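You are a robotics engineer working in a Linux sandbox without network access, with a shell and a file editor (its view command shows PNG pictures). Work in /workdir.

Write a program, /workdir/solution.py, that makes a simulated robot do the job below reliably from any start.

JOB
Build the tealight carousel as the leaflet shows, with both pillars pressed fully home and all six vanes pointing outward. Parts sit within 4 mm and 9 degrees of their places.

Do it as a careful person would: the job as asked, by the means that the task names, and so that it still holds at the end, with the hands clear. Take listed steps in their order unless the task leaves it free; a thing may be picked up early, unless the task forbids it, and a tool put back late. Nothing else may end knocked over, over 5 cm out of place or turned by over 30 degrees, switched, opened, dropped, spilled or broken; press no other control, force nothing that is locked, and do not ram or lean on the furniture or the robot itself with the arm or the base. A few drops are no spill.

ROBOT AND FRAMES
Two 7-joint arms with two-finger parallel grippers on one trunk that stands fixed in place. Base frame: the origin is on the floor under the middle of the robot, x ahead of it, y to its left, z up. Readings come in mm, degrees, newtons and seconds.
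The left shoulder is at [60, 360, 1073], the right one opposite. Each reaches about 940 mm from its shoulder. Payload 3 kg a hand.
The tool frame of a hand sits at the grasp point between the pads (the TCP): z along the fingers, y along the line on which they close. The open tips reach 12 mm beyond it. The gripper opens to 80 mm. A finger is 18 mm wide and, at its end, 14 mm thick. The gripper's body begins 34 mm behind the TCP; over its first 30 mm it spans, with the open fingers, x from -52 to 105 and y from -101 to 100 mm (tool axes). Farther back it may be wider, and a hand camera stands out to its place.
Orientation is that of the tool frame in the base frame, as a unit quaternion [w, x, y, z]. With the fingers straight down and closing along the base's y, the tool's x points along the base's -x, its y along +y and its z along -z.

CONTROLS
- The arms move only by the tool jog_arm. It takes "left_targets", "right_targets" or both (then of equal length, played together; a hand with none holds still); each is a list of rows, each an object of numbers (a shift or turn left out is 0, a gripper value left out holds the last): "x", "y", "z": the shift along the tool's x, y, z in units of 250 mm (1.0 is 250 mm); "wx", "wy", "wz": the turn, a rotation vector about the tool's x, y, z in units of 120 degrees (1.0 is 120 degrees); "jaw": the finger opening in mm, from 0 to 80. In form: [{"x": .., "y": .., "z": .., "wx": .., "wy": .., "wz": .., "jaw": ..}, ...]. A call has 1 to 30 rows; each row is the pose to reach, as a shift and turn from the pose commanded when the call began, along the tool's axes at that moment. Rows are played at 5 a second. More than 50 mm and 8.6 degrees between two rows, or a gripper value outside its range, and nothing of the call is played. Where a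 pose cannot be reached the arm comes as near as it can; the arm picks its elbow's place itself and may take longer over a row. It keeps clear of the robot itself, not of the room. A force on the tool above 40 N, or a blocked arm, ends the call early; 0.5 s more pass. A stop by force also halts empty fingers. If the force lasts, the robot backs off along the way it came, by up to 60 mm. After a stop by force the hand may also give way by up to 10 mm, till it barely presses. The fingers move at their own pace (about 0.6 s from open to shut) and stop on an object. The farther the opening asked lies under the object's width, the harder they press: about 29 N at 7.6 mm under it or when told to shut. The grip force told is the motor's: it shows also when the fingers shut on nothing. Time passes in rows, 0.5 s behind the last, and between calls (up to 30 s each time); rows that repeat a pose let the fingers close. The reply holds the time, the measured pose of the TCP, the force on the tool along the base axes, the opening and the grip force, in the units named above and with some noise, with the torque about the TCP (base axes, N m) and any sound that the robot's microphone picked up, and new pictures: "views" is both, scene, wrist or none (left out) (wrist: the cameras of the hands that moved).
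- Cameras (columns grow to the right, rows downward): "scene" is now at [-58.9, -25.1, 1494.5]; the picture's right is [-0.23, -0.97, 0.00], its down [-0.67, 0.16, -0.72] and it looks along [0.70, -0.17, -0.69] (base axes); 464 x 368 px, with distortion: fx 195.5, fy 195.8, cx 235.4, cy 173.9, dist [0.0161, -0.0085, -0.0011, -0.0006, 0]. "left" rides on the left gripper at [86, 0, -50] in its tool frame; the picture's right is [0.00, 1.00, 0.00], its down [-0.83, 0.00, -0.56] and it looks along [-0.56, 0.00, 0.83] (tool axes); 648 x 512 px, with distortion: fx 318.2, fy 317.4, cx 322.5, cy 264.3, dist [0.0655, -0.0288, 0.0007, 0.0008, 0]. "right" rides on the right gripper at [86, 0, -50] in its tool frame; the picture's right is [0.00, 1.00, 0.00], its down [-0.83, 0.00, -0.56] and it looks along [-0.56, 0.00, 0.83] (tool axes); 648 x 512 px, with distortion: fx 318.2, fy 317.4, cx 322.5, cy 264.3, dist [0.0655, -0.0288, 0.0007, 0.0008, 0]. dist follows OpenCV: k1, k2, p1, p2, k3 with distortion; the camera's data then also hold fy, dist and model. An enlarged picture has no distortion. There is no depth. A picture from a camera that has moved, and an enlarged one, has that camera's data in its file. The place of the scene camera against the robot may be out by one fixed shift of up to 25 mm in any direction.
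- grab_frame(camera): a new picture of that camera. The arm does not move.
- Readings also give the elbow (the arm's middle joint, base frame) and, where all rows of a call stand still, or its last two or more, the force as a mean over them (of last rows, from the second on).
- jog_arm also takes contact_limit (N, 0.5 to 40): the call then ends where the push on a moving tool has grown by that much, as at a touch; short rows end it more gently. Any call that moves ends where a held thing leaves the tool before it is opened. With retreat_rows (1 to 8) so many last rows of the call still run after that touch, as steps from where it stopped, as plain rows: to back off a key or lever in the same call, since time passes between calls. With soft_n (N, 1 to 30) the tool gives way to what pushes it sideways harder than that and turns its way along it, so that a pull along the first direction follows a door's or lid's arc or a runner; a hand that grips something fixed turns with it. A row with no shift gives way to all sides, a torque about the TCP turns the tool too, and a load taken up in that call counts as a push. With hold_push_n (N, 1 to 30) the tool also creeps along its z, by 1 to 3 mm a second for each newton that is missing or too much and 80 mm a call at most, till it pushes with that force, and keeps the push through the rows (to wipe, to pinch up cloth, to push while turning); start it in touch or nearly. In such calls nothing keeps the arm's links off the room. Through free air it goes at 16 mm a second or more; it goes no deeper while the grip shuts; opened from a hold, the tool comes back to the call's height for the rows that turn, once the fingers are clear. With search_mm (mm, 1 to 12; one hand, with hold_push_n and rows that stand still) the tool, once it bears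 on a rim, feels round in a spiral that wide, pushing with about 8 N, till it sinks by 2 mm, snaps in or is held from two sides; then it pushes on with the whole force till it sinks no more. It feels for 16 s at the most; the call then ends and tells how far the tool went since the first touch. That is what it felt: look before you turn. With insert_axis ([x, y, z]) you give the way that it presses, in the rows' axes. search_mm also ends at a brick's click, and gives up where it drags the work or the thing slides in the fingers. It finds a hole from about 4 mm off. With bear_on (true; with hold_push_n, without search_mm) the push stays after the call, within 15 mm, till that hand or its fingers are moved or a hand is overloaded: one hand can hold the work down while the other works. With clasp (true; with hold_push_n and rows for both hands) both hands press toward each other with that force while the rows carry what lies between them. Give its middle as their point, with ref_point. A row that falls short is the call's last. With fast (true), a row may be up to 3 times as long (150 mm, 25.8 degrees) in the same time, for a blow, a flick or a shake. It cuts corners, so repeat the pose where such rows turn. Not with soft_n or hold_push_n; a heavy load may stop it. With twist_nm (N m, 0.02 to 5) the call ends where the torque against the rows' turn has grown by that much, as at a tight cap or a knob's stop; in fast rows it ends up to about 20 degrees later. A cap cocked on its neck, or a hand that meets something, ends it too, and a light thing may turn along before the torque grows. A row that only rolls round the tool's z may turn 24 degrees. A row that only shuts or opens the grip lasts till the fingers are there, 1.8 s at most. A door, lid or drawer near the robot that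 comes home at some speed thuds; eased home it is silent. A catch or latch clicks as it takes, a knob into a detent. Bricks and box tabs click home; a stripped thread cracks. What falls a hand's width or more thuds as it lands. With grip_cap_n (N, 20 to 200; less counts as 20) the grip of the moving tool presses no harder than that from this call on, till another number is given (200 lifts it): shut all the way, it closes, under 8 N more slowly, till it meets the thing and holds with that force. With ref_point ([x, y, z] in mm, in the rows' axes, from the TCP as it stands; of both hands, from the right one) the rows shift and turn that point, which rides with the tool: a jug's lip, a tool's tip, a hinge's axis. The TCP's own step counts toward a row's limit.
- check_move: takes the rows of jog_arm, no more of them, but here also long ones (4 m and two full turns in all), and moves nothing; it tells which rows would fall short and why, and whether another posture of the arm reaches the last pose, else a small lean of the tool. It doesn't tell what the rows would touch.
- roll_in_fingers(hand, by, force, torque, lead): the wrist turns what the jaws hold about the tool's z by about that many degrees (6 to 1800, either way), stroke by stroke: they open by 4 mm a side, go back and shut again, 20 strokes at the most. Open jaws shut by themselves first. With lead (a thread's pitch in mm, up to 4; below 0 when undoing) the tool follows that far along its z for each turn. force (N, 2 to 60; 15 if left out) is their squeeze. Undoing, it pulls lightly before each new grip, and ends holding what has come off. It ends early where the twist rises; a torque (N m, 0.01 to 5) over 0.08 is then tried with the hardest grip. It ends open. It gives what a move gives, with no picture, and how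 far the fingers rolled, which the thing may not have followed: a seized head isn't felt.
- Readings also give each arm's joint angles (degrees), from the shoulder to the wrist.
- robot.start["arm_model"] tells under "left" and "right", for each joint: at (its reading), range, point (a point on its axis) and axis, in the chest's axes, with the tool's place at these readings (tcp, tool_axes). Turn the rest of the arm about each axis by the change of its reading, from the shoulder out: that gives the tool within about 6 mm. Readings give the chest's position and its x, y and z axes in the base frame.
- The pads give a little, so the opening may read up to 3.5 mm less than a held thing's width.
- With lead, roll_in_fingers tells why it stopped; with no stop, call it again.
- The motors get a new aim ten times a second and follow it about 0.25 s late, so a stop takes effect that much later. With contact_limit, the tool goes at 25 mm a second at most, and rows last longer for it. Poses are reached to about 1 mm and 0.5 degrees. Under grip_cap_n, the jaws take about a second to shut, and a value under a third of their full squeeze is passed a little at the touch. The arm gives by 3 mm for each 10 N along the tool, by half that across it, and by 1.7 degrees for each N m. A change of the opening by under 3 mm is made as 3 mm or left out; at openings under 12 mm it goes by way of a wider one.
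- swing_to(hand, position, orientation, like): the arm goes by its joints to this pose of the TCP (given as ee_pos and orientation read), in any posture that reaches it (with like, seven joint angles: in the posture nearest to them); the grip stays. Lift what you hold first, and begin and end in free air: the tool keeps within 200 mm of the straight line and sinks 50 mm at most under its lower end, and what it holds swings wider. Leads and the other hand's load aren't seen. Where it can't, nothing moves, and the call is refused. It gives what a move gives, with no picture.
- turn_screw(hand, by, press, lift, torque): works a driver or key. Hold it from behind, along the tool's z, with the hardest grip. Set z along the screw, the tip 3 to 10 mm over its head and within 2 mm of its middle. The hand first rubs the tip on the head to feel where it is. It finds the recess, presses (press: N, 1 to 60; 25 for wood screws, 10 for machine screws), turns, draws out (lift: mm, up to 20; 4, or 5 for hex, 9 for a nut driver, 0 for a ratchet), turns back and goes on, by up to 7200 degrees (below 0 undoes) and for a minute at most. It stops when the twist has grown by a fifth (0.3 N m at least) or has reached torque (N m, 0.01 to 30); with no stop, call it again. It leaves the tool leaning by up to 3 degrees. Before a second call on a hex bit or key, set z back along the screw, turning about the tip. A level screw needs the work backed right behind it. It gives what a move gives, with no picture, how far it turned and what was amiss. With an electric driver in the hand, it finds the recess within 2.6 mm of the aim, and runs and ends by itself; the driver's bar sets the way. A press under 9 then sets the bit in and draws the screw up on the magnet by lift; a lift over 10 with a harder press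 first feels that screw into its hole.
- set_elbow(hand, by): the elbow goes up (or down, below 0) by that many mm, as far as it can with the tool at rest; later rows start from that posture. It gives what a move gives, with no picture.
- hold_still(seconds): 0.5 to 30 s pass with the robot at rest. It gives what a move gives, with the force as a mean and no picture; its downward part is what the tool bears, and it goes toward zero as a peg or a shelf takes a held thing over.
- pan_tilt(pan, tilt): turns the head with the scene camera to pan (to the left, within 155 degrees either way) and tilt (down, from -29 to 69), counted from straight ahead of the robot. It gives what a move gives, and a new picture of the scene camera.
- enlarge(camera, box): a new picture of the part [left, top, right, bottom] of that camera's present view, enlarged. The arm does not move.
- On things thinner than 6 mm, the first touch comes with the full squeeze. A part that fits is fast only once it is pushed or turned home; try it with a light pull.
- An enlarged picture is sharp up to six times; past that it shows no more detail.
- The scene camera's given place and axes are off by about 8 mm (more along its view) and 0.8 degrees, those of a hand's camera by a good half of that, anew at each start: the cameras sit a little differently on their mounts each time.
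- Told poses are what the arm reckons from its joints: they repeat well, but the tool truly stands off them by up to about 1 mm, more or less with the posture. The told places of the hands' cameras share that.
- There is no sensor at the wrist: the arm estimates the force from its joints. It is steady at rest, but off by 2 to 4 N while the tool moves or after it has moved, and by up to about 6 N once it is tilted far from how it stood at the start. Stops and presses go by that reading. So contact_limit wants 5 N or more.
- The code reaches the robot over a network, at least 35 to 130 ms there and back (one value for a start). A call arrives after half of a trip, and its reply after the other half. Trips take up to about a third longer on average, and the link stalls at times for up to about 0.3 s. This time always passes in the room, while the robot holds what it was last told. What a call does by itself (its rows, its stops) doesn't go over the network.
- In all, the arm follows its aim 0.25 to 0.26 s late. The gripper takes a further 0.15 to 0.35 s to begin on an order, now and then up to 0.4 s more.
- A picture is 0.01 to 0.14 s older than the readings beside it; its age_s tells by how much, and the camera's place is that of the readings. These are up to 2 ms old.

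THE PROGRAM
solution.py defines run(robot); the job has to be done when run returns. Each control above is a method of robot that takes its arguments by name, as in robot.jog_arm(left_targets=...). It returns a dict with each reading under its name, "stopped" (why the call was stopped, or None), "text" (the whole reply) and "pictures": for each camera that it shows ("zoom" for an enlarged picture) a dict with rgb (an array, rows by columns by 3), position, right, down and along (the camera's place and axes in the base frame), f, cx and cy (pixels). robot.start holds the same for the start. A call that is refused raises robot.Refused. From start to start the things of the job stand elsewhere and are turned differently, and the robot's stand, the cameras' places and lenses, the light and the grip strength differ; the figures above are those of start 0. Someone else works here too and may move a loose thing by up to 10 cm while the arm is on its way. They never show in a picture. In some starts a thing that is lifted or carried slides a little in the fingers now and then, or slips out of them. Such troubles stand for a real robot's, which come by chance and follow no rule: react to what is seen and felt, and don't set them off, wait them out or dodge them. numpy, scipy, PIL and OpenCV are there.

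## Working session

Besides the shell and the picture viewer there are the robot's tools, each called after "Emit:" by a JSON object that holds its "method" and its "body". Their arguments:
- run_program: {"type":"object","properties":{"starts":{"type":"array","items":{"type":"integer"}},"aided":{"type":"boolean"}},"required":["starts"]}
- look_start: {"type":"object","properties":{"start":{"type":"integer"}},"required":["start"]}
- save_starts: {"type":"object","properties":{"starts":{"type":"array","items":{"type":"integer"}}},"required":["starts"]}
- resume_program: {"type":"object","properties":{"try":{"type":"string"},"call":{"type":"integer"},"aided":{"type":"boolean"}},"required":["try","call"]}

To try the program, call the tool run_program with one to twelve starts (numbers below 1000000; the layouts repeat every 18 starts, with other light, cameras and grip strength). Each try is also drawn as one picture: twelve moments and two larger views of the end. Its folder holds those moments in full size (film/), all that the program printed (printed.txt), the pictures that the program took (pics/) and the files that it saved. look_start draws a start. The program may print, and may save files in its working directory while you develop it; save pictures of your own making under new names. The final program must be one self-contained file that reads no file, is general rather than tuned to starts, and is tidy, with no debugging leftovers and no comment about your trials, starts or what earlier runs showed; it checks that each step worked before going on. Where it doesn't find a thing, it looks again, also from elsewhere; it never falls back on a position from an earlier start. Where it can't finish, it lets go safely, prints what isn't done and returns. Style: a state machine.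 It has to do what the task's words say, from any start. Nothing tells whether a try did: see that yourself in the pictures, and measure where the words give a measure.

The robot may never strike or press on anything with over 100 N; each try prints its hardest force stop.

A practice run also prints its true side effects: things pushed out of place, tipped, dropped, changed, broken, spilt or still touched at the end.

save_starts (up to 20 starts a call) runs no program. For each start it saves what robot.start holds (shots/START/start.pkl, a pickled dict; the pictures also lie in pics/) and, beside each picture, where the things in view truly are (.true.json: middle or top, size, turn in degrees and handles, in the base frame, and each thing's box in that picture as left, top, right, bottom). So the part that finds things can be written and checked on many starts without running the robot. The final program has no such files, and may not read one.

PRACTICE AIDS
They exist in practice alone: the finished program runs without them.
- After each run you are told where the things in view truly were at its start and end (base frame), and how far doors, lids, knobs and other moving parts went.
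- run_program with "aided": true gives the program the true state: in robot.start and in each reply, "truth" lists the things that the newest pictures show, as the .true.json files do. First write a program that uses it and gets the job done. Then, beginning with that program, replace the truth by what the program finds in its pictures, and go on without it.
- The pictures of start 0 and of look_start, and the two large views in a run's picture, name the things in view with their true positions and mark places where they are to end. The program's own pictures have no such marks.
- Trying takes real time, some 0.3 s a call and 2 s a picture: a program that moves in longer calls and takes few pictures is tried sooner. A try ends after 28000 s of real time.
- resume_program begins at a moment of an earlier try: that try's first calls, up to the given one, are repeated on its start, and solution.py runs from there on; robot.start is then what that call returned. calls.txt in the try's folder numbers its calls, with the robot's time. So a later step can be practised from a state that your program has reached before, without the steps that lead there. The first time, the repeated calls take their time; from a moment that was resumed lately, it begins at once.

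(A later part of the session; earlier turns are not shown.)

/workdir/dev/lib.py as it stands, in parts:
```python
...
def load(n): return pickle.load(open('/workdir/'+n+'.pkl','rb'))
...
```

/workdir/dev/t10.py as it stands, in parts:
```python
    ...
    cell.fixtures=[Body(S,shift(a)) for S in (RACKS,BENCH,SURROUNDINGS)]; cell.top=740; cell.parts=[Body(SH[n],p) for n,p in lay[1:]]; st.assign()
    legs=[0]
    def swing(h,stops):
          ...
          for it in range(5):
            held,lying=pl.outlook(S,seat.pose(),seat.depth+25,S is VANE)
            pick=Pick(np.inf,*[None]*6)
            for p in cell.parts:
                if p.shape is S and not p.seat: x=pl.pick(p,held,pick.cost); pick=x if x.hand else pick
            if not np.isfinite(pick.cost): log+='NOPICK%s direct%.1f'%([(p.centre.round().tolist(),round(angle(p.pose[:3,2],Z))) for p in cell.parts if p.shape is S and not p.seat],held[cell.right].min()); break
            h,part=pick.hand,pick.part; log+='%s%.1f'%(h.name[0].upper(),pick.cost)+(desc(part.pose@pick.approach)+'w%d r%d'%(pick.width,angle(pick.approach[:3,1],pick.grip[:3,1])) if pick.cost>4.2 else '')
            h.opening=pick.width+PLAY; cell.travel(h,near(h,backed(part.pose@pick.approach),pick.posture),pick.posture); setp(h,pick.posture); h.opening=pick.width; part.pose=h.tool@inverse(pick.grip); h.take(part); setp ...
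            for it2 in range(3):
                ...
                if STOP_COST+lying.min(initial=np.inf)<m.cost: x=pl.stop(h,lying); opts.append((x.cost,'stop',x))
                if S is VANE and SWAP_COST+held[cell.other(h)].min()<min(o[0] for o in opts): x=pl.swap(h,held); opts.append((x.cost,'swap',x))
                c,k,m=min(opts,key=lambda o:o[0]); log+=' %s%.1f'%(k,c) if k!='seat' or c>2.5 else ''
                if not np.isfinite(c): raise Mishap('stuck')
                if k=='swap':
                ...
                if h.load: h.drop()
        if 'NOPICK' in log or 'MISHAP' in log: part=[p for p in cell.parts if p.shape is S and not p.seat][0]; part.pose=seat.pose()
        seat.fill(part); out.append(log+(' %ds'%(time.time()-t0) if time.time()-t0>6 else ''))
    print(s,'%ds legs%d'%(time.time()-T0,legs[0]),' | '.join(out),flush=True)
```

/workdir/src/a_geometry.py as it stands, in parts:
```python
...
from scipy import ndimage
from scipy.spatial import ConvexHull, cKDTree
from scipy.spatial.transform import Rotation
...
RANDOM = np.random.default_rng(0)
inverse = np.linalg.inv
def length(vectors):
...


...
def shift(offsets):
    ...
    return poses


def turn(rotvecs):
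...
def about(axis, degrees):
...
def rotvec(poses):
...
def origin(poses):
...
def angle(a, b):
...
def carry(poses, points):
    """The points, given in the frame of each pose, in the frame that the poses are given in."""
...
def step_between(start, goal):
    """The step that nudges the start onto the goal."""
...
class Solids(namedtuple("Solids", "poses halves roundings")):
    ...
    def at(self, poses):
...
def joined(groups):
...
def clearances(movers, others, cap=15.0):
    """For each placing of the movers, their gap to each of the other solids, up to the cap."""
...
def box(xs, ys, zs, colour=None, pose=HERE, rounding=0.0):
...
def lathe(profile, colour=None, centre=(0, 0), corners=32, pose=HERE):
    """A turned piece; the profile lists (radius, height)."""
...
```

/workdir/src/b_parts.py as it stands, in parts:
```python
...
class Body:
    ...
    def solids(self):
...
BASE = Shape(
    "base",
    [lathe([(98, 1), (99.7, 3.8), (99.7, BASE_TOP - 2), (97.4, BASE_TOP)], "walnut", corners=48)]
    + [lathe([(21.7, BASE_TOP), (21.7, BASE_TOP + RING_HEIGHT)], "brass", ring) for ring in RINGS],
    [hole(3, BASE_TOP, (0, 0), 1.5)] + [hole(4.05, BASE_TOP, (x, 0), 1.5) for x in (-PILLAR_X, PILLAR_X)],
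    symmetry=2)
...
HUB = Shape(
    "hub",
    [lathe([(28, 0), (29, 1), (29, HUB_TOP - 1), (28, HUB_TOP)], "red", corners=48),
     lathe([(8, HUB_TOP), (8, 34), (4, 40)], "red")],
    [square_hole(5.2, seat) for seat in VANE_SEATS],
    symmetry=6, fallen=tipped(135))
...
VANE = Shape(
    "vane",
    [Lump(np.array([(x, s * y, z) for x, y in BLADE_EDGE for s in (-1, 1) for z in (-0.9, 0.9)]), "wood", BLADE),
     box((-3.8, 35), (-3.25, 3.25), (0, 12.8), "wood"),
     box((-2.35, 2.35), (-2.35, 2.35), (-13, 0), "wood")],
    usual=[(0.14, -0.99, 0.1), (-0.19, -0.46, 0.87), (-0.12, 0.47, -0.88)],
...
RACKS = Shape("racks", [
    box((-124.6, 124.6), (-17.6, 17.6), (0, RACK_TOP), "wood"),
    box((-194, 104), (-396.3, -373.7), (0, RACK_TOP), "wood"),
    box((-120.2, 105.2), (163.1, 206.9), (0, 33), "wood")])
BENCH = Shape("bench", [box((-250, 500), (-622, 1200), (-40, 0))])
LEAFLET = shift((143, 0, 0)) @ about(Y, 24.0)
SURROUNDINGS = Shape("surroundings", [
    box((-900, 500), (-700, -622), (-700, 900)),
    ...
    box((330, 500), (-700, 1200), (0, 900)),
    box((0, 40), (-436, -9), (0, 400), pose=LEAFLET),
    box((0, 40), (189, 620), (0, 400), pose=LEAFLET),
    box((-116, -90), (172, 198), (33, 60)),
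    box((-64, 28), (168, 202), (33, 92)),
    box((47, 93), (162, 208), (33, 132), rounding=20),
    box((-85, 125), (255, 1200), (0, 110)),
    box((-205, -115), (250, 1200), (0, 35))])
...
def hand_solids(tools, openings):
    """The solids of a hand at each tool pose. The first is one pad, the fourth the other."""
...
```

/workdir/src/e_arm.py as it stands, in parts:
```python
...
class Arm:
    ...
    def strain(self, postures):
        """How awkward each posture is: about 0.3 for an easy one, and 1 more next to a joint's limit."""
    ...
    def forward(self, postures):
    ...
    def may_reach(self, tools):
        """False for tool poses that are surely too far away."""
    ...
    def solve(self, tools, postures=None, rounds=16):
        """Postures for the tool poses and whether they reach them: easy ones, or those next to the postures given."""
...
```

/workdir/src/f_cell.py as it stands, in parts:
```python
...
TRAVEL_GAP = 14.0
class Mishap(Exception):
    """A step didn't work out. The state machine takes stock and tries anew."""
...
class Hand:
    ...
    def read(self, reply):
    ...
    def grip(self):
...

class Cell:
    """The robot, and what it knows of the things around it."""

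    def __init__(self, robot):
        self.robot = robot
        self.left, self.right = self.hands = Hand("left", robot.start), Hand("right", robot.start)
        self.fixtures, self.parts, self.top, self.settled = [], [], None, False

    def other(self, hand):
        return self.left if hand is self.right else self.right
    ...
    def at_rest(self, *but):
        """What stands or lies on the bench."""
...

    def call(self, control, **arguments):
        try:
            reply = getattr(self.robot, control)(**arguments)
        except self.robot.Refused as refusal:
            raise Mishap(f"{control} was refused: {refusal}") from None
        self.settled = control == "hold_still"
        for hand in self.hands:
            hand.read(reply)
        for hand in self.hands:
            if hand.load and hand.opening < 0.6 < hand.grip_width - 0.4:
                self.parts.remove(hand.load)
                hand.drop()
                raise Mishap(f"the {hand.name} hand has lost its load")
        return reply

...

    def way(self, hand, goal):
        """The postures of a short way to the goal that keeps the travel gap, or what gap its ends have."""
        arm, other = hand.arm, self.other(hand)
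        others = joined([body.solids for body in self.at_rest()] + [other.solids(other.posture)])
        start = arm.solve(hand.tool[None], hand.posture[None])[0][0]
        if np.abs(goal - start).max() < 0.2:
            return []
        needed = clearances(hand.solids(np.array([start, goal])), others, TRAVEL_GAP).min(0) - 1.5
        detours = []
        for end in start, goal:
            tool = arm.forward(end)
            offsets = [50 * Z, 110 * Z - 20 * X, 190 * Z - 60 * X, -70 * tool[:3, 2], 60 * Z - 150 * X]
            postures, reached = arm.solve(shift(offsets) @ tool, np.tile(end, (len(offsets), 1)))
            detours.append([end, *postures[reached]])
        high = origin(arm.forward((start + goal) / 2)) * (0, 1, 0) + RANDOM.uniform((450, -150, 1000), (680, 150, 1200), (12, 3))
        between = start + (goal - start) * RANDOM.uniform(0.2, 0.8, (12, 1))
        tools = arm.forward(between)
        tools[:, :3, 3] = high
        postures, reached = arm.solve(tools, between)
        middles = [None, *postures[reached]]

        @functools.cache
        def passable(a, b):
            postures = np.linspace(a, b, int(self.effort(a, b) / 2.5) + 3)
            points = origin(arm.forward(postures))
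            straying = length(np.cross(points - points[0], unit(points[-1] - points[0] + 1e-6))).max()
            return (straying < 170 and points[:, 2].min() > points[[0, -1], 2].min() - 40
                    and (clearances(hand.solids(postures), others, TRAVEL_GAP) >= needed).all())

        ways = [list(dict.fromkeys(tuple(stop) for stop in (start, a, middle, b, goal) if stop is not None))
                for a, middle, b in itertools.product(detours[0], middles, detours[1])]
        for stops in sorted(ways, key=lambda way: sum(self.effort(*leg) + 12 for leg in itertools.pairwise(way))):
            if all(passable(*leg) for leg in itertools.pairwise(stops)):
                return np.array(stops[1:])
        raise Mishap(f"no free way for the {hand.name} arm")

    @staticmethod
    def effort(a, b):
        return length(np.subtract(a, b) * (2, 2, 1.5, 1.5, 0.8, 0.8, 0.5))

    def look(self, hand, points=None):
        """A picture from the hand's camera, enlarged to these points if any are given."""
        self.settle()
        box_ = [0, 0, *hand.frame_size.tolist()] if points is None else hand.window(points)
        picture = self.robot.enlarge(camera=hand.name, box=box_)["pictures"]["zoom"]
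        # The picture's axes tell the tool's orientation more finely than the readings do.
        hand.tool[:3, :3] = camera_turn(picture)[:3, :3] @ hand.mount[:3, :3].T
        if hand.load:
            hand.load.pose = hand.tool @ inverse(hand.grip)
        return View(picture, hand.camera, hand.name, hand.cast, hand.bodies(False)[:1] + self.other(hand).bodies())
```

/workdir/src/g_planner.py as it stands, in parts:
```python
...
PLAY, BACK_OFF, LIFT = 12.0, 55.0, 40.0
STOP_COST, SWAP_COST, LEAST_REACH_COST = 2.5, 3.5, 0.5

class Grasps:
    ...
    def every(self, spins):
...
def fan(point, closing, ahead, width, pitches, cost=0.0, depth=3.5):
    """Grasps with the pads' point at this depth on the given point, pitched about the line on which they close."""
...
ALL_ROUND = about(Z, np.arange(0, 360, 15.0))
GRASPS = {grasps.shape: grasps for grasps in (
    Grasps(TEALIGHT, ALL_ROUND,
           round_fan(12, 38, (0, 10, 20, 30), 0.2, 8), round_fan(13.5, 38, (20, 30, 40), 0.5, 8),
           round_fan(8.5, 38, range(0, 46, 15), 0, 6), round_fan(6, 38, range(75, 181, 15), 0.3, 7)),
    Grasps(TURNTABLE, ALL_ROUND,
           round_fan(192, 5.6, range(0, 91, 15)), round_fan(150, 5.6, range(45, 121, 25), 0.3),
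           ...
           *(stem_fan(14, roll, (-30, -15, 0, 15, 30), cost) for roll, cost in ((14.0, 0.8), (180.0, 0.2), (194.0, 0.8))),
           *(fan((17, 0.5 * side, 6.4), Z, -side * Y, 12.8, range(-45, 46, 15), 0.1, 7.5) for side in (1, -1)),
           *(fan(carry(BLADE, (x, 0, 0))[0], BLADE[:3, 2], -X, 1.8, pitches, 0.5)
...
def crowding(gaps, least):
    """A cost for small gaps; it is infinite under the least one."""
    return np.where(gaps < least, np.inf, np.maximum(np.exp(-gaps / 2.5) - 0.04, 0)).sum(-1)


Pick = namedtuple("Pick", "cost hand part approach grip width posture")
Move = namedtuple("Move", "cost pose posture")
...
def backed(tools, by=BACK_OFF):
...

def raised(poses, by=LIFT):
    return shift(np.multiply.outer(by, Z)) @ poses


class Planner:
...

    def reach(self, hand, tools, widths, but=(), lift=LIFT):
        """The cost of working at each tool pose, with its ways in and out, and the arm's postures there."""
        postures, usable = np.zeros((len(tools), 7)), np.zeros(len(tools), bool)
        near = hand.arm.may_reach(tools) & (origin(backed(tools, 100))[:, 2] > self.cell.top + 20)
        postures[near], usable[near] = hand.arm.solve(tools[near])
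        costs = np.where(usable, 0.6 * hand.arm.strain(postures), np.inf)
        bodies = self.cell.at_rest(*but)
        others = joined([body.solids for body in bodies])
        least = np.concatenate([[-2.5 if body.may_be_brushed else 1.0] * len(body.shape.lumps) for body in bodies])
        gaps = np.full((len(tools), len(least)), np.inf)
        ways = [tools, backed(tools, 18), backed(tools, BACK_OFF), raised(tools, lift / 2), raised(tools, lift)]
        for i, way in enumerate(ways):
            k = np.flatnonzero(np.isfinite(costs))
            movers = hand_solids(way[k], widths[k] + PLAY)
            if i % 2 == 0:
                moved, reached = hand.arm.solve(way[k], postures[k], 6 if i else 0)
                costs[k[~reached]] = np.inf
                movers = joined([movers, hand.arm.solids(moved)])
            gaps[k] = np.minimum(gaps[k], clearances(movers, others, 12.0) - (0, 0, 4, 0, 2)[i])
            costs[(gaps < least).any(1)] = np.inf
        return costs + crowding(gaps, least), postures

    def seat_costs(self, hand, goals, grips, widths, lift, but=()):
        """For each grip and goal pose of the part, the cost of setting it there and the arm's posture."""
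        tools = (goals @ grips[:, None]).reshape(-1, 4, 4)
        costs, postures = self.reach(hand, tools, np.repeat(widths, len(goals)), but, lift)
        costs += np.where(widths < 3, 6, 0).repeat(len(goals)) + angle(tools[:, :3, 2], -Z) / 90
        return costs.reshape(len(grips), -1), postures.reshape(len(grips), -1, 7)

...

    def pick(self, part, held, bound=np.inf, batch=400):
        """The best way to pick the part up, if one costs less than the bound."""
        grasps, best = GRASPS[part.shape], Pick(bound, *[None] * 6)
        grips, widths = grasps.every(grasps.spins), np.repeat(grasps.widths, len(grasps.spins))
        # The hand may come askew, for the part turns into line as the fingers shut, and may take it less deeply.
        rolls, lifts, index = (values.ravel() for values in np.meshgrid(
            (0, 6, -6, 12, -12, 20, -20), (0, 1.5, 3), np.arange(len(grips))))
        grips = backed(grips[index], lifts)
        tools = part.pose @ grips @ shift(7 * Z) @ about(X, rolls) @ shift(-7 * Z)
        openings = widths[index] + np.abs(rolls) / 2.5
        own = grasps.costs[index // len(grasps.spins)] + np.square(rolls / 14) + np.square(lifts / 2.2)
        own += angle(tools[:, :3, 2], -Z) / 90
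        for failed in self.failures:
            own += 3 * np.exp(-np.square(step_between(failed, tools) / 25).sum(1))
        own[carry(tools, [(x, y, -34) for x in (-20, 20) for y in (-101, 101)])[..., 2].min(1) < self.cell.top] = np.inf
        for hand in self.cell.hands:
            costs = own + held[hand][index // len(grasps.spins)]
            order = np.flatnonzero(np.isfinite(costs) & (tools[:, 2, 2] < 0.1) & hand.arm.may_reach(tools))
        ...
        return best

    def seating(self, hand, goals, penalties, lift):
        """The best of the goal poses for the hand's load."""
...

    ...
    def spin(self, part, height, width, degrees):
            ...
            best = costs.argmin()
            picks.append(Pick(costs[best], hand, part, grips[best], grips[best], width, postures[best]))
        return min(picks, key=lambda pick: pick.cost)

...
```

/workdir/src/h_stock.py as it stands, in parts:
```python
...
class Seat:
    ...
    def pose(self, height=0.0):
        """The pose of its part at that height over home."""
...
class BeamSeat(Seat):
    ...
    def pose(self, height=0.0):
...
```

View /workdir/pics/m.png

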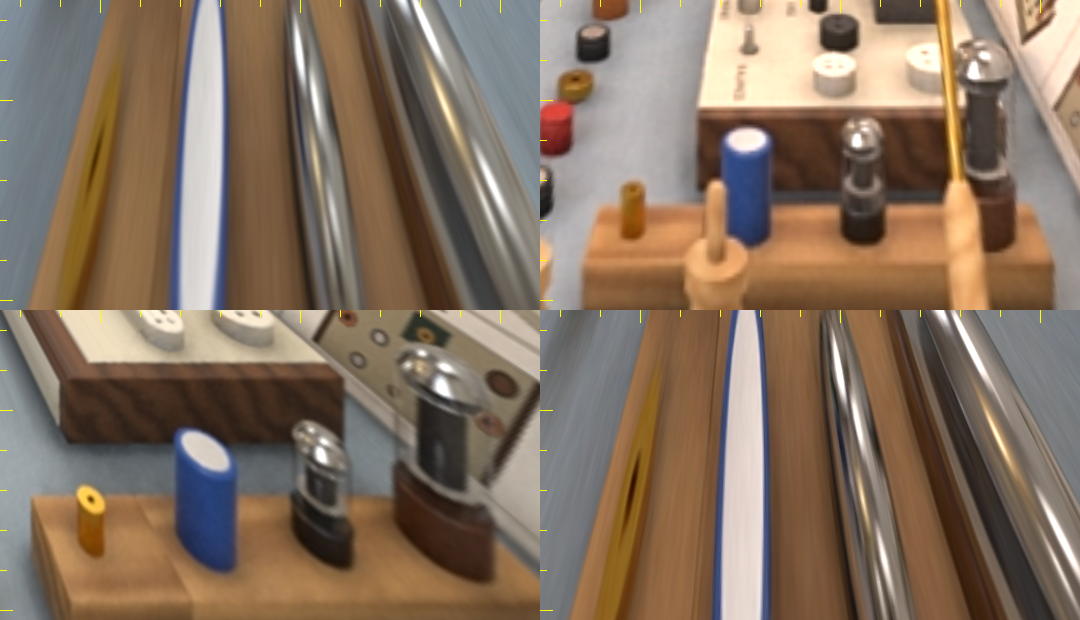

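```bash
cd /workdir; python3 - <<'EOF'
def sub(path, old, new, count=1):
    t=open(path).read()
    assert t.count(old)>=1, (path, old)
    open(path,'w').write(t.replace(old,new,count))
p='src/b_parts.py'
sub(p,"about(Y, 24.0)\nSURR","about(Y, 30.0)\nSURR")
sub(p,"box((0, 40), (-436, -9), (0, 400), pose=LEAFLET)","box((0, 40), (-432, -10), (0, 330), pose=LEAFLET)")
sub(p,'''    box((-116, -90), (172, 198), (33, 60)),
    box((-64, 28), (168, 202), (33, 92)),
    box((47, 93), (162, 208), (33, 132), rounding=20),
''','''    *(lathe([(radius, 33), (radius, top)], centre=(x, 185), corners=12)
      for x, radius, top in ((-100, 8, 58), (-42, 14, 82), (16, 13, 90), (77, 18, 128))),
''')
g='src/g_planner.py'
t=open(g).read()
a=t.index('    def pick(self, part, held'); b=t.index('    def seating(')
t=t[:a]+'''    def pick(self, hand, part, onward):
        """The best way for the hand to pick the part up, given the cost of the onward way with each grasp.

        In a tight spot the grasp is varied by a spin about the part's axis, a pitch and a lesser depth, and the hand
        may come with a roll and a twist against it, for the part turns into line as the fingers shut.
        """
        grasps = GRASPS[part.shape]
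        plain, racked = grasps.every(grasps.spins), carry(part.pose, part.centre * 0)[0, 2] > 0 and self.cell.in_rack(part)
        is_round = grasps.spins is ALL_ROUND
        limits = np.array([8 * is_round, 7, 3, 7 if racked else 22, 0 if racked or is_round else 35])

        def rated(index, variations, count):
            spin, pitch, less, roll, twist = variations.T
            grips = backed(about(Z, spin) @ plain[index] @ about_pads(np.outer(pitch, Y)), np.abs(less))
            approaches = grips @ about_pads(np.outer(roll, X) + np.outer(twist, Z))
            tools, kind = part.pose @ approaches, index // len(grasps.spins)
            costs = (grasps.costs + onward)[kind] + np.square(variations / (99, 30, 2.2, 14, 20)).sum(1)
            costs += angle(tools[:, :3, 2], -Z) / 90
            for failed in self.failures:
                costs += 3 * np.exp(-np.square(step_between(failed, tools) / 25).sum(1))
            k = np.flatnonzero((costs < BLOCKED) & self.worth_a_try(hand, tools))
            k = k[np.argsort(costs[k] + RANDOM.exponential(1.0, len(k)))[:count]]
            openings = grasps.widths[kind] + (np.abs(roll) + np.abs(twist)) / 2.5
            reaching, postures = self.reach(hand, tools[k], openings[k], [part])
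            return [(Pick(costs[i] + cost, hand, part, approaches[i], grips[i], grasps.widths[kind[i]], openings[i], posture),
                     index[i], variations[i]) for i, cost, posture in zip(k, reaching, postures) if cost < np.inf]

        picks = rated(np.arange(len(plain)), np.zeros((len(plain), 5)), 500)
        if min((pick.cost for pick, _, _ in picks), default=np.inf) > onward.min() + 1.5:
            picks += rated(RANDOM.integers(len(plain), size=8000), RANDOM.uniform(-1, 1, (8000, 5)) * limits, 900)
            for size in (0.5, 0.35, 0.25, 0.15) if picks else ():
                picks = sorted(picks, key=lambda entry: entry[0].cost)[:30]
                index, variations = (np.repeat([entry[i] for entry in picks], 10, 0) for i in (1, 2))
                picks += rated(index, np.clip(variations + RANDOM.normal(size=variations.shape) * size * limits,
                                              -limits, limits), 300)
        return min((pick for pick, _, _ in picks), key=lambda pick: pick.cost, default=NO_PICK)

    def best_pick(self, parts, held):
        best = NO_PICK
        for hand, part in itertools.product(sorted(held, key=lambda hand: held[hand].min()), parts):
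            if held[hand].min() + 1 < best.cost:
                best = min(best, self.pick(hand, part, held[hand]), key=lambda pick: pick.cost)
        return best

'''+t[b:]
a=t.index('    def reach(self'); b=t.index('    def seat_costs(')
t=t[:a]+'''    def worth_a_try(self, hand, tools):
        palm = carry(tools, list(itertools.product((-20, 20), (-101, 101), (-34, -200))))
        return hand.arm.may_reach(tools) & (palm[..., 2].min(1) > self.cell.top - 20)

    def reach(self, hand, tools, widths, but=(), lift=LIFT):
        """The cost of working at each tool pose, with its ways in and out, and the arm's postures there."""
        postures, usable = np.zeros((len(tools), 7)), self.worth_a_try(hand, tools)
        if usable.any():
            postures[usable], usable[usable.copy()] = hand.arm.solve(tools[usable])
        costs = np.where(usable, 0.6 * hand.arm.strain(postures), np.inf)
        bodies = self.cell.at_rest(*but)
        others = joined([body.solids for body in bodies])
        least = np.concatenate([[-2.5 if body.may_be_brushed else 1.0] * len(body.shape.lumps) for body in bodies])
        gaps = np.full((len(tools), len(least)), 99.0)
        ways = [tools, backed(tools, 18), backed(tools, BACK_OFF), raised(tools, lift / 2), raised(tools, lift)]
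        for i, way in enumerate(ways):
            k = np.flatnonzero(np.isfinite(costs))
            if len(k):
                movers = hand_solids(way[k], widths[k] + PLAY)
                if i % 2 == 0:
                    moved, reached = hand.arm.solve(way[k], postures[k], 6 if i else 0)
                    costs[k[~reached]] = np.inf
                    movers = joined([movers, hand.arm.solids(moved)])
                gaps[k] = np.minimum(gaps[k], clearances(movers, others, 12.0) - (0, 0, 3, 0, 1)[i])
                costs[(gaps < least - 15).any(1)] = np.inf
        return costs + crowding(gaps, least), postures

'''+t[b:]
open(g,'w').write(t)
sub(g,"carry(part.pose, part.centre * 0)[0, 2] > 0 and self.cell.in_rack(part)","self.cell.stands_in_hole(part)")
sub(g,'''    """A cost for small gaps; it is infinite under the least one."""
    return np.where(gaps < least, np.inf, np.maximum(np.exp(-gaps / 2.5) - 0.04, 0)).sum(-1)''','''    """A cost for small gaps; a gap under the least one blocks the way."""
    lack = np.maximum(least - gaps, 0).sum(-1)
    return np.maximum(np.exp(-np.maximum(gaps, least) / 2.5) - 0.04, 0).sum(-1) + 2 * lack + BLOCKED * (lack > 0)''')
sub(g,"STOP_COST, SWAP_COST, LEAST_REACH_COST = 2.5, 3.5, 0.5","STOP_COST, SWAP_COST, BLOCKED = 2.5, 3.5, 100.0")
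sub(g,'"cost hand part approach grip width posture")','"cost hand part approach grip width opening posture")\nNO_PICK = Pick(np.inf, *[None] * 7)')
sub(g,"grips[best], grips[best], width, postures[best]","grips[best], grips[best], width, width, postures[best]")
sub(g,"def raised(",'''def about_pads(rotvecs):
    return shift(7 * Z) @ turn(rotvecs) @ shift(-7 * Z)


def raised(''')
sub(g,"fan((17, 0.5 * side, 6.4), Z, -side * Y, 12.8, range(-45, 46, 15), 0.1, 7.5)","fan((18, 0.5 * side, 6.4), Z, -side * Y, 12.8, range(-45, 46, 15), 0.1, 7.5)")
c='src/f_cell.py'
t=open(c).read()
a=t.index('    def way(self, hand, goal)'); b=t.index('    def look(')
t=t[:a]+'''    def way(self, hand, goal):
        """The postures of a short way to the goal that keeps the travel gap, or what gap its ends have."""
        arm, other = hand.arm, self.other(hand)
        others = joined([body.solids for body in self.at_rest()] + [other.solids(other.posture)])
        ends = np.array([arm.solve(hand.tool[None], hand.posture[None])[0][0], goal])
        needed = clearances(hand.solids(ends), others, TRAVEL_GAP).min(0) - 1.5
        front = min(carry(self.fixtures[1].pose, BENCH.corners)[:, 0].min() + 30 if hand.load else 0,
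                    origin(arm.forward(ends))[:, 0].min() - 5)

        def clear(postures):
            over_bench = origin(arm.forward(postures))[:, 0] > front
            return over_bench & (clearances(hand.solids(postures), others, TRAVEL_GAP) >= needed).all(1)

        def passable(a, b):
            return clear(np.linspace(a, b, int(effort(a, b) / 2.5) + 3)).all()

        if passable(*ends):
            return legs(arm, *ends)
        for count in (20, 60, 150):
            stops = way_stations(arm, ends, count)
            stops = np.concatenate([ends, stops[clear(stops)]])
            costs, tried = effort(stops[:, None], stops) + 12, set()
            for _ in range(4 * count):
                before = csgraph.dijkstra(costs, indices=1, return_predecessors=True)[1]
                path = [0]
                while before[path[-1]] >= 0:
                    path.append(before[path[-1]])
                blocked = [(i, j) for i, j in itertools.pairwise(path) if (i, j) not in tried and not passable(stops[i], stops[j])]
                if len(path) == 1:
                    break
                if not blocked:
                    return [leg for i, j in itertools.pairwise(path) for leg in legs(arm, stops[i], stops[j])]
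                tried.update(itertools.pairwise(path))
                for i, j in blocked:
                    costs[i, j] = costs[j, i] = 0
        raise Mishap(f"no free way for the {hand.name} arm")

'''+t[b:]
t=t.replace('''class Cell:
''','''def effort(a, b):
    return length((a - b) * (2, 2, 1.5, 1.5, 0.8, 0.8, 0.5))


def legs(arm, start, end):
    """The stops on a swing between two postures, so that the tool doesn't stray or sink far within any leg."""
    points = origin(arm.forward(np.linspace(start, end, 20)))
    straying = length(points - np.linspace(points[0], points[-1], 20)).max()
    if straying < 150 and points[:, 2].min() > points[[0, -1], 2].min() - 35:
        return [end] if effort(start, end) > 0.3 else []
    return legs(arm, start, (start + end) / 2) + legs(arm, (start + end) / 2, end)


def way_stations(arm, ends, count):
    """Postures that may lie on a way between the two ends: drawn back from either, or high up between them."""
    near, between = np.repeat(ends, count, 0), ends[0] + RANDOM.uniform(0, 1, (count, 1)) * (ends[1] - ends[0])
    reaches = RANDOM.uniform(0, 1, (2 * count, 1))
    retreats = (shift(reaches * RANDOM.uniform((-200, -80, 40), (20, 80, 260), (2 * count, 3))) @ arm.forward(near)
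                @ shift(np.outer(RANDOM.choice([0, 60], 2 * count), -Z)))
    high = arm.forward(between)
    high[:, :3, 3] = origin(high) * Y + RANDOM.uniform((480, -150, 950), (700, 150, 1200), (count, 3))
    postures, reached = arm.solve(np.concatenate([retreats, high]), np.concatenate([near, between]))
    return postures[reached]


class Cell:
''')
t=t.replace('''    def call(self, control''','''    def stands_in_hole(self, part):
        bearers = [body.solids for body in self.at_rest(part) if body.shape in (RACKS, BASE, HUB)]
        return clearances(part.shape.solids.at(part.pose[None]), joined(bearers)).min() < -3

    def call(self, control''')
open(c,'w').write(t)
sub('src/a_geometry.py',"from scipy.spatial import Conv","from scipy.sparse import csgraph\nfrom scipy.spatial import Conv")
d='dev/t10.py'
sub(d,"pick=Pick(np.inf,*[None]*6)\n            for p in cell.parts:\n                if p.shape is S and not p.seat: x=pl.pick(p,held,pick.cost); pick=x if x.hand else pick","pick=pl.best_pick([p for p in cell.parts if p.shape is S and not p.seat],held)")
sub(d,"S is VANE)\n","True)\n"); sub(d,"if S is VANE and SWAP","if SWAP")
sub(d,"if not np.isfinite(pick.cost): log+='NOPICK%s","if pick.cost>=BLOCKED: log+='%.0f'%pick.cost+'NOPICK%s"); sub(d,"if not np.isfinite(c)","if c>=BLOCKED")
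sub(d,"h.opening=pick.width+PLAY","h.opening=pick.opening+PLAY")
sub(d,"'w%d r%d'%(pick.width,angle(pick.approach[:3,1],pick.grip[:3,1])) if pick.cost>4.2","'w%d r%d t%d'%(pick.width,*rotvec(inverse(pick.grip)@pick.approach)[::2]) if pick.cost>2.5")
sub(d,"        if 'NOPICK' in log or 'MISHAP' in log: part=[p for p in cell.parts if p.shape is S and not p.seat][0]; part.pose=seat.pose()","        if 'NOPICK' in log: part=[p for p in cell.parts if p.shape is S and not p.seat][0]\n        if 'NOPICK' in log or 'MISHAP' in log:\n            part.pose=seat.pose()\n            for h in cell.hands: h.read(r.start)")
sub(d,"out.append(log+(' %ds'%(time.time()-t0) if time.time()-t0>6 else ''))","out+=[log+(' %ds'%(time.time()-t0) if time.time()-t0>6 else '')]*(len(log)>7 or time.time()-t0>6)")
EOF
export OMP_NUM_THREADS=1 OPENBLAS_NUM_THREADS=1; (python3 dev/t10.py 0 1 2 > dev/a.log 2>&1 &) ; python3 dev/t10.py 13 10 8 > dev/b.log 2>&1; sleep 15; cat dev/a.log dev/b.log
```

```text
Traceback (most recent call last):
  File "/workdir/dev/t10.py", line 28, in <module>
    h.opening=pick.opening+PLAY; cell.travel(h,near(h,backed(part.pose@pick.approach),pick.posture),pick.posture); setp(h,pick.posture); h.opening=pick.width; part.pose=h.tool@inverse(pick.grip); h.take(part); setp(h,near(h,raised(h.tool),h.posture))
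                                 ~~~~~~~~~~~^^^^^^^^^^^^^^^^^^^^^^^^^^^^^^^^^^^^^^^^^^^^^^^^^^^^^^^^^^^^^^^^^^^^^
  File "/workdir/src/f_cell.py", line 179, in travel
    self.park(other)
    ~~~~~~~~~^^^^^^^
  File "/workdir/src/f_cell.py", line 173, in park
    self.swing(hand, self.way(hand, posture))
                     ~~~~~~~~^^^^^^^^^^^^^^^
  File "/workdir/src/f_cell.py", line 213, in way
    return legs(arm, *ends)
TypeError: 'list' object is not callable
Traceback (most recent call last):
  File "/workdir/dev/t10.py", line 28, in <module>
    h.opening=pick.opening+PLAY; cell.travel(h,near(h,backed(part.pose@pick.approach),pick.posture),pick.posture); setp(h,pick.posture); h.opening=pick.width; part.pose=h.tool@inverse(pick.grip); h.take(part); setp(h,near(h,raised(h.tool),h.posture))
                                 ~~~~~~~~~~~^^^^^^^^^^^^^^^^^^^^^^^^^^^^^^^^^^^^^^^^^^^^^^^^^^^^^^^^^^^^^^^^^^^^^
  File "/workdir/src/f_cell.py", line 181, in travel
    stops = self.way(hand, posture)
  File "/workdir/src/f_cell.py", line 213, in way
    return legs(arm, *ends)
TypeError: 'list' object is not callable
```

```bash
cd /workdir; sed -i 's/legs=\[0\]/nlegs=[0]/; s/legs\[0\]/nlegs[0]/g' dev/t10.py; cat > dev/par.sh <<'EOF'
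#!/bin/bash
# par.sh script "args A" "args B"
export OMP_NUM_THREADS=1 OPENBLAS_NUM_THREADS=1; cd /workdir
python3 $1 $2 > dev/a.log 2>&1 & python3 $1 $3 > dev/b.log 2>&1; wait; cat dev/a.log dev/b.log | sed 's/np.float..//g' | cut -c1-${W:-900}
EOF
chmod +x dev/par.sh; dev/par.sh dev/t10.py "0 1 2" "13 10 8"
```

```text
0 125s legs140 te:L3.7(747,40,760|1°)w38 r0 t0 stop5.7 R1.0/9°v425,94 8s | tu:R0.7 7s | tr:R1.6 MISHAP no free way for the right arm 13s | tr:spin0.4 L5.5(852,59,780|22°)w21 r8 t0 stop6.5 R1.4 | va:R9.2(632,-223,755|4°)w12 r7 t0 swap9.1 MISHAP no free way for the right arm 20s | va:R10.9(698,-556,755|18°)w12 r11 t15 swap9.0 MISHAP no free way for the right arm 22s | va:R18.8(870,-566,759|17°)w1 r18 t0 swap15.8 swap12.3 swap9.0 R10.1(888,-438,1217|77°)w12 r-4 t-1 swap9.5 swap12.2 seat6.5 MISHAP no free way for the right arm 31s
1 143s legs110 te:R1.2/9°v406,45 | te:R4.8(890,-103,761|35°)w38 r-8 t0 13s | tu:R1.9/61°v222,77 | tr:R1.5 12s | tr:spin0.5 L3.9(787,103,781|0°)w21 r0 t0 stop6.3 R1.5 6s | va:R1.7 MISHAP no free way for the right arm 23s | va:R8.3(825,-428,778|23°)w9 r-7 t0 swap9.4 MISHAP no free way for the right arm 32s | va:R10.4(924,-443,765|36°)w6 r6 t-19 swap8.9 MISHAP no free way for the right arm 32s
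2 87s legs115 te:R1.1/9°v361,34 | te:R1.4 MISHAP no free way for the right arm 14s | te:R0.9 MISHAP no free way for the right arm 21s | tr:spin0.5 R1.8 | tr:spin0.5 L5.3(839,40,780|27°)w21 r4 t0 stop6.7 R1.4 | va:R8.8(776,-425,777|20°)w6 r0 t0 swap8.9 MISHAP no free way for the right arm 27s | va:R9.2(564,-363,755|0°)w12 r6 t1 swap9.1 stop10.3 R1.7 | va:infNOPICK[([888.0, -455.0, 762.0], 4)] direct0.2
13 112s legs117 te:R1.1/9°v372,38 | te:R1.4/19°v414,52 | te:L2.8(791,78,761|23°)w38 r-7 t0 stop5.9 R0.6 12s | tu:R1.8/48°v387,50 | tr:spin0.5 R1.5 MISHAP no free way for the right arm 14s | tr:spin0.5 R2.4 | hu:R0.2 8s | va:R1.0 10s | va:R1.4 6s | va:R1.7/15°v394,16 | va:R9.1(655,-325,754|0°)w12 r-6 t1 swap9.2 swap5.1 MISHAP no free way for the left arm 14s | va:R11.5(905,-547,754|29°)w12 r9 t6 swap8.9 MISHAP no free way for the right arm 29s
10 131s legs113 tu:L5.9(928,49,891|63°)w5 r-1 t0 swap4.8/15°v422,78 | tr:spin0.4 R1.5/19°v423,80 | tr:spin0.4 R4.1(807,49,780|37°)w21 r15 t0 | pi:R0.2 9s | fi:R0.6 11s | va:R9.1(835,-503,755|4°)w12 r-4 t-1 swap9.4 MISHAP no free way for the right arm 27s | va:R9.5(634,-549,755|16°)w12 r-4 t-4 swap9.3 swap5.5 MISHAP no free way for the left arm 27s | va:R22.1(892,-557,759|30°)w1 r-10 t35 swap15.9 MISHAP no free way for the right arm 33s
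8 82s legs95 te:R1.4/19°v425,93 | te:R0.7 MISHAP no free way for the right arm 18s | tr:R1.5 MISHAP no free way for the right arm 16s | tr:spin0.5 R2.9(782,51,780|30°)w21 r10 t0 | va:R9.2(748,-543,754|2°)w12 r6 t4 swap9.1 MISHAP no free way for the right arm 20s | va:R5.5(878,-429,778|27°)w9 r-2 t0/25°v390,12
```

```bash
cd /workdir; cat > dev/dbgway.py <<'EOF'
_way=Cell.way
def way(self,hand,goal):
    try: return _way(self,hand,goal)
    except Mishap:
        import traceback
        o=self.other(hand); bodies=self.at_rest(); names=[f'{b.shape.name}{i}' for b in bodies for i in range(len(b.shape.lumps))]; so=o.solids(o.posture); names+=['other']*len(so.halves)
        others=joined([b.solids for b in bodies]+[so]); P=np.linspace(hand.posture,goal,30); g=clearances(hand.solids(P),others,14.); need=np.minimum(g[0],g[-1])-1.5
        print('\nWAY',[f.name for f in traceback.extract_stack()[-4:-1]],hand.load and hand.load.shape.name,hand.posture.round(),goal.round(),origin(hand.tool).round(),origin(hand.arm.forward(goal)).round(),
          'ends',[(names[i],g[0,i].round(),g[-1,i].round()) for i in np.flatnonzero(need<8)],'hit',[(names[i],np.flatnonzero(g[:,i]<need[i])[[0,-1]].tolist(),g[:,i].min().round()) for i in np.flatnonzero((g<need).any(0))],flush=True)
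        raise
Cell.way=way
EOF
sed -i "2i exec(open('/workdir/dev/dbgway.py').read()) if 'DBG' in __import__('os').environ else 0" dev/t10.py; sed -i '2{h;d};3{G}' dev/t10.py; head -4 dev/t10.py | cut -c1-100;  DBG=1 W=700 dev/par.sh dev/t10.py "2" "8" | grep WAY
```

```text
# offline: planner on stored layouts, with a kinematic stand-in for the robot
exec(open('/workdir/dev/lib.py').read())
exec(open('/workdir/dev/dbgway.py').read()) if 'DBG' in __import__('os').environ else 0
SH={S.name:S for S in list(KIT)+[RACKS]}
WAY ['<module>', 'travel'] tealight [ 34.  49.   6.  93.   6.  20. -25.] [  6.  65.   3.  58.  12.  40. -39.] [635. 112. 800.] [ 881. -230.  814.] ends [] hit [('pillar0', [4, 20], (-35.0)), ('pillar1', [11, 14], (10.0)), ('pillar2', [4, 20], (-26.0)), ('pillar3', [4, 20], (-15.0)), ('pillar0', [6, 17], (-13.0)), ('pillar2', [3, 17], (-8.0)), ('pillar3', [2, 17], (-20.0)), ('turntable0', [17, 19], (2.0)), ('turntable1', [15, 26], (-15.0)), ('turntable2', [16, 27], (-19.0))]
WAY ['<module>', 'travel'] tealight [ 34.  49.   6.  93.   6.  20. -25.] [  6.  65.   3.  58.  12.  40. -39.] [635. 112. 800.] [ 881. -230.  814.] ends [] hit [('pillar0', [4, 20], (-35.0)), ('pillar1', [11, 14], (10.0)), ('pillar2', [4, 20], (-26.0)), ('pillar3', [4, 20], (-15.0)), ('pillar0', [6, 17], (-13.0)), ('pillar2', [3, 17], (-8.0)), ('pillar3', [2, 17], (-20.0)), ('turntable0', [17, 19], (2.0)), ('turntable1', [15, 26], (-15.0)), ('turntable2', [16, 27], (-19.0))]
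WAY ['<module>', 'travel'] tealight [33. 59. -1. 66.  1. 55. 86.] [ 10.  48.   2.  84.  -2.  48. -40.] [705.  44. 800.] [ 762. -214.  815.] ends [] hit [('pillar0', [1, 20], (-28.0)), ('pillar1', [5, 11], (9.0)), ('pillar2', [1, 20], (-29.0)), ('pillar3', [3, 20], (-21.0)), ('pillar0', [1, 19], (-26.0)), ('pillar2', [1, 19], (-27.0)), ('pillar3', [1, 11], (-16.0)), ('tree1', [13, 19], (1.0)), ('tree2', [13, 19], (-2.0))]
WAY ['<module>', 'travel'] vane [ -12.   51.    3.   79.   21.   55. -112.] [ 17.  31.   6. 109.  59.  50.  38.] [ 776. -425.  817.] [611. -31. 879.] ends [] hit [('beam0', [3, 14], (-10.0)), ('pillar0', [3, 13], (-16.0)), ('pillar2', [3, 13], (-5.0)), ('pillar3', [4, 13], (1.0)), ('hub0', [12, 14], (9.0)), ('finial0', [4, 13], (-5.0)), ('vane0', [7, 19], (-50.0)), ('vane1', [9, 17], (-17.0)), ('vane0', [4, 13], (-21.0))]
WAY ['<module>', 'travel'] vane [ -12.   51.    3.   79.   21.   55. -112.] [ 17.  31.   6. 109.  59.  50.  38.] [ 776. -425.  817.] [611. -31. 879.] ends [] hit [('beam0', [3, 14], (-10.0)), ('pillar0', [3, 13], (-16.0)), ('pillar2', [3, 13], (-5.0)), ('pillar3', [4, 13], (1.0)), ('hub0', [12, 14], (9.0)), ('finial0', [4, 13], (-5.0)), ('vane0', [7, 19], (-50.0)), ('vane1', [9, 17], (-17.0)), ('vane0', [4, 13], (-21.0))]
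WAY ['<module>', 'travel'] tealight [34. 59.  2. 66. -2. 56. -5.] [ 10.  49.   2.  83.  -3.  48. -44.] [679.  79. 800.] [ 763. -211.  814.] ends [] hit [('pillar0', [6, 20], (-28.0)), ('pillar1', [9, 10], (12.0)), ('pillar2', [6, 20], (-29.0)), ('pillar3', [5, 19], (-21.0)), ('pillar0', [1, 17], (-28.0)), ('pillar1', [9, 13], (10.0)), ('pillar2', [1, 17], (-28.0)), ('pillar3', [1, 16], (-17.0))]
WAY ['<module>', 'travel'] None [  0.  31.   5.  96.  28.  33. -59.] [ 45.  50.   2.  76. -21.  65. -49.] [ 802. -272.  985.] [577. 118. 833.] ends [('other', (14.0), (1.0)), ('other', (14.0), (-6.0)), ('other', (14.0), (2.0)), ('other', (14.0), (1.0))] hit [('pillar0', [14, 17], (3.0)), ('pillar2', [13, 17], (-8.0)), ('pillar3', [13, 18], (-5.0)), ('pillar0', [14, 15], (6.0)), ('pillar2', [14, 16], (2.0)), ('pillar3', [14, 18], (1.0)), ('turntable2', [2, 2], (8.0))]
WAY ['<module>', 'travel'] None [  0.  31.   5.  96.  28.  33. -59.] [ 45.  50.   2.  76. -21.  65. -49.] [ 802. -272.  985.] [577. 118. 833.] ends [('other', (14.0), (1.0)), ('other', (14.0), (-6.0)), ('other', (14.0), (2.0)), ('other', (14.0), (1.0))] hit [('pillar0', [14, 17], (3.0)), ('pillar2', [13, 17], (-8.0)), ('pillar3', [13, 18], (-5.0)), ('pillar0', [14, 15], (6.0)), ('pillar2', [14, 16], (2.0)), ('pillar3', [14, 18], (1.0)), ('turntable2', [2, 2], (8.0))]
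WAY ['<module>', 'travel'] vane [-11.  48.  -5.  90.   3.  37.  17.] [ 16.  43.  17.  92.  36.  37. -72.] [ 748. -544.  796.] [666.  62. 876.] ends [('surroundings0', (9.0), (14.0))] hit [('beam0', [6, 22], (-12.0)), ('pillar0', [6, 16], (-20.0)), ('pillar2', [6, 16], (-12.0)), ('pillar3', [10, 16], (-4.0)), ('pillar0', [15, 21], (-13.0)), ('pillar2', [16, 21], (-2.0)), ('pillar3', [21, 21], (5.0)), ('turntable1', [12, 18], (-18.0)), ('turntable2', [13, 19], (-2.0)), ('hub0', [13, 20], (-20.0)), ('hub1', [18, 19], (1.0)), ('finial0', [6, 16], (-4.0)), ('finial0', [17, 22], (2.0)), ('tree0', [12, 12], (9.0)), ('tree1', [12, 13], (-3.0)), ('tree2', [12, 13], (2.0)), ('tree0', [12, 14], (3.0)),
WAY ['<module>', 'travel'] vane [-11.  48.  -5.  90.   3.  37.  17.] [ 16.  43.  17.  92.  36.  37. -72.] [ 748. -544.  796.] [666.  62. 876.] ends [('surroundings0', (9.0), (14.0))] hit [('beam0', [6, 22], (-12.0)), ('pillar0', [6, 16], (-20.0)), ('pillar2', [6, 16], (-12.0)), ('pillar3', [10, 16], (-4.0)), ('pillar0', [15, 21], (-13.0)), ('pillar2', [16, 21], (-2.0)), ('pillar3', [21, 21], (5.0)), ('turntable1', [12, 18], (-18.0)), ('turntable2', [13, 19], (-2.0)), ('hub0', [13, 20], (-20.0)), ('hub1', [18, 19], (1.0)), ('finial0', [6, 16], (-4.0)), ('finial0', [17, 22], (2.0)), ('tree0', [12, 12], (9.0)), ('tree1', [12, 13], (-3.0)), ('tree2', [12, 13], (2.0)), ('tree0', [12, 14], (3.0)),
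WAY ['<module>', 'travel'] vane [ -12.   74.    6.   40.   24.   63. -115.] [ 18.  36.  -3.  78. -27.  64.  56.] [ 878. -429.  819.] [ 791. -229. 1010.] ends [] hit [('beam0', [6, 20], (-12.0)), ('pillar0', [10, 14], (-0.0)), ('pillar2', [6, 16], (-9.0)), ('pillar3', [7, 17], (-11.0)), ('turntable2', [12, 26], (-12.0)), ('hub0', [10, 27], (-25.0)), ('hub1', [12, 28], (-25.0)), ('finial0', [7, 18], (-24.0)), ('vane0', [16, 25], (-19.0)), ('vane1', [14, 26], (-16.0)), ('vane2', [14, 25], (-8.0)), ('vane0', [9, 23], (-14.0)), ('vane1', [10, 28], (-29.0)), ('vane2', [11, 26], (-19.0)), ('vane0', [9, 19], (-22.0)), ('vane1', [11, 25], (-13.0)), ('vane2', [13, 24], (-6.0)), ('vane1', [15, 23], (-3
WAY ['<module>', 'travel'] vane [ -12.   74.    6.   40.   24.   63. -115.] [ 18.  36.  -3.  78. -27.  64.  56.] [ 878. -429.  819.] [ 791. -229. 1010.] ends [] hit [('beam0', [6, 20], (-12.0)), ('pillar0', [10, 14], (-0.0)), ('pillar2', [6, 16], (-9.0)), ('pillar3', [7, 17], (-11.0)), ('turntable2', [12, 26], (-12.0)), ('hub0', [10, 27], (-25.0)), ('hub1', [12, 28], (-25.0)), ('finial0', [7, 18], (-24.0)), ('vane0', [16, 25], (-19.0)), ('vane1', [14, 26], (-16.0)), ('vane2', [14, 25], (-8.0)), ('vane0', [9, 23], (-14.0)), ('vane1', [10, 28], (-29.0)), ('vane2', [11, 26], (-19.0)), ('vane0', [9, 19], (-22.0)), ('vane1', [11, 25], (-13.0)), ('vane2', [13, 24], (-6.0)), ('vane1', [15, 23], (-3
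```

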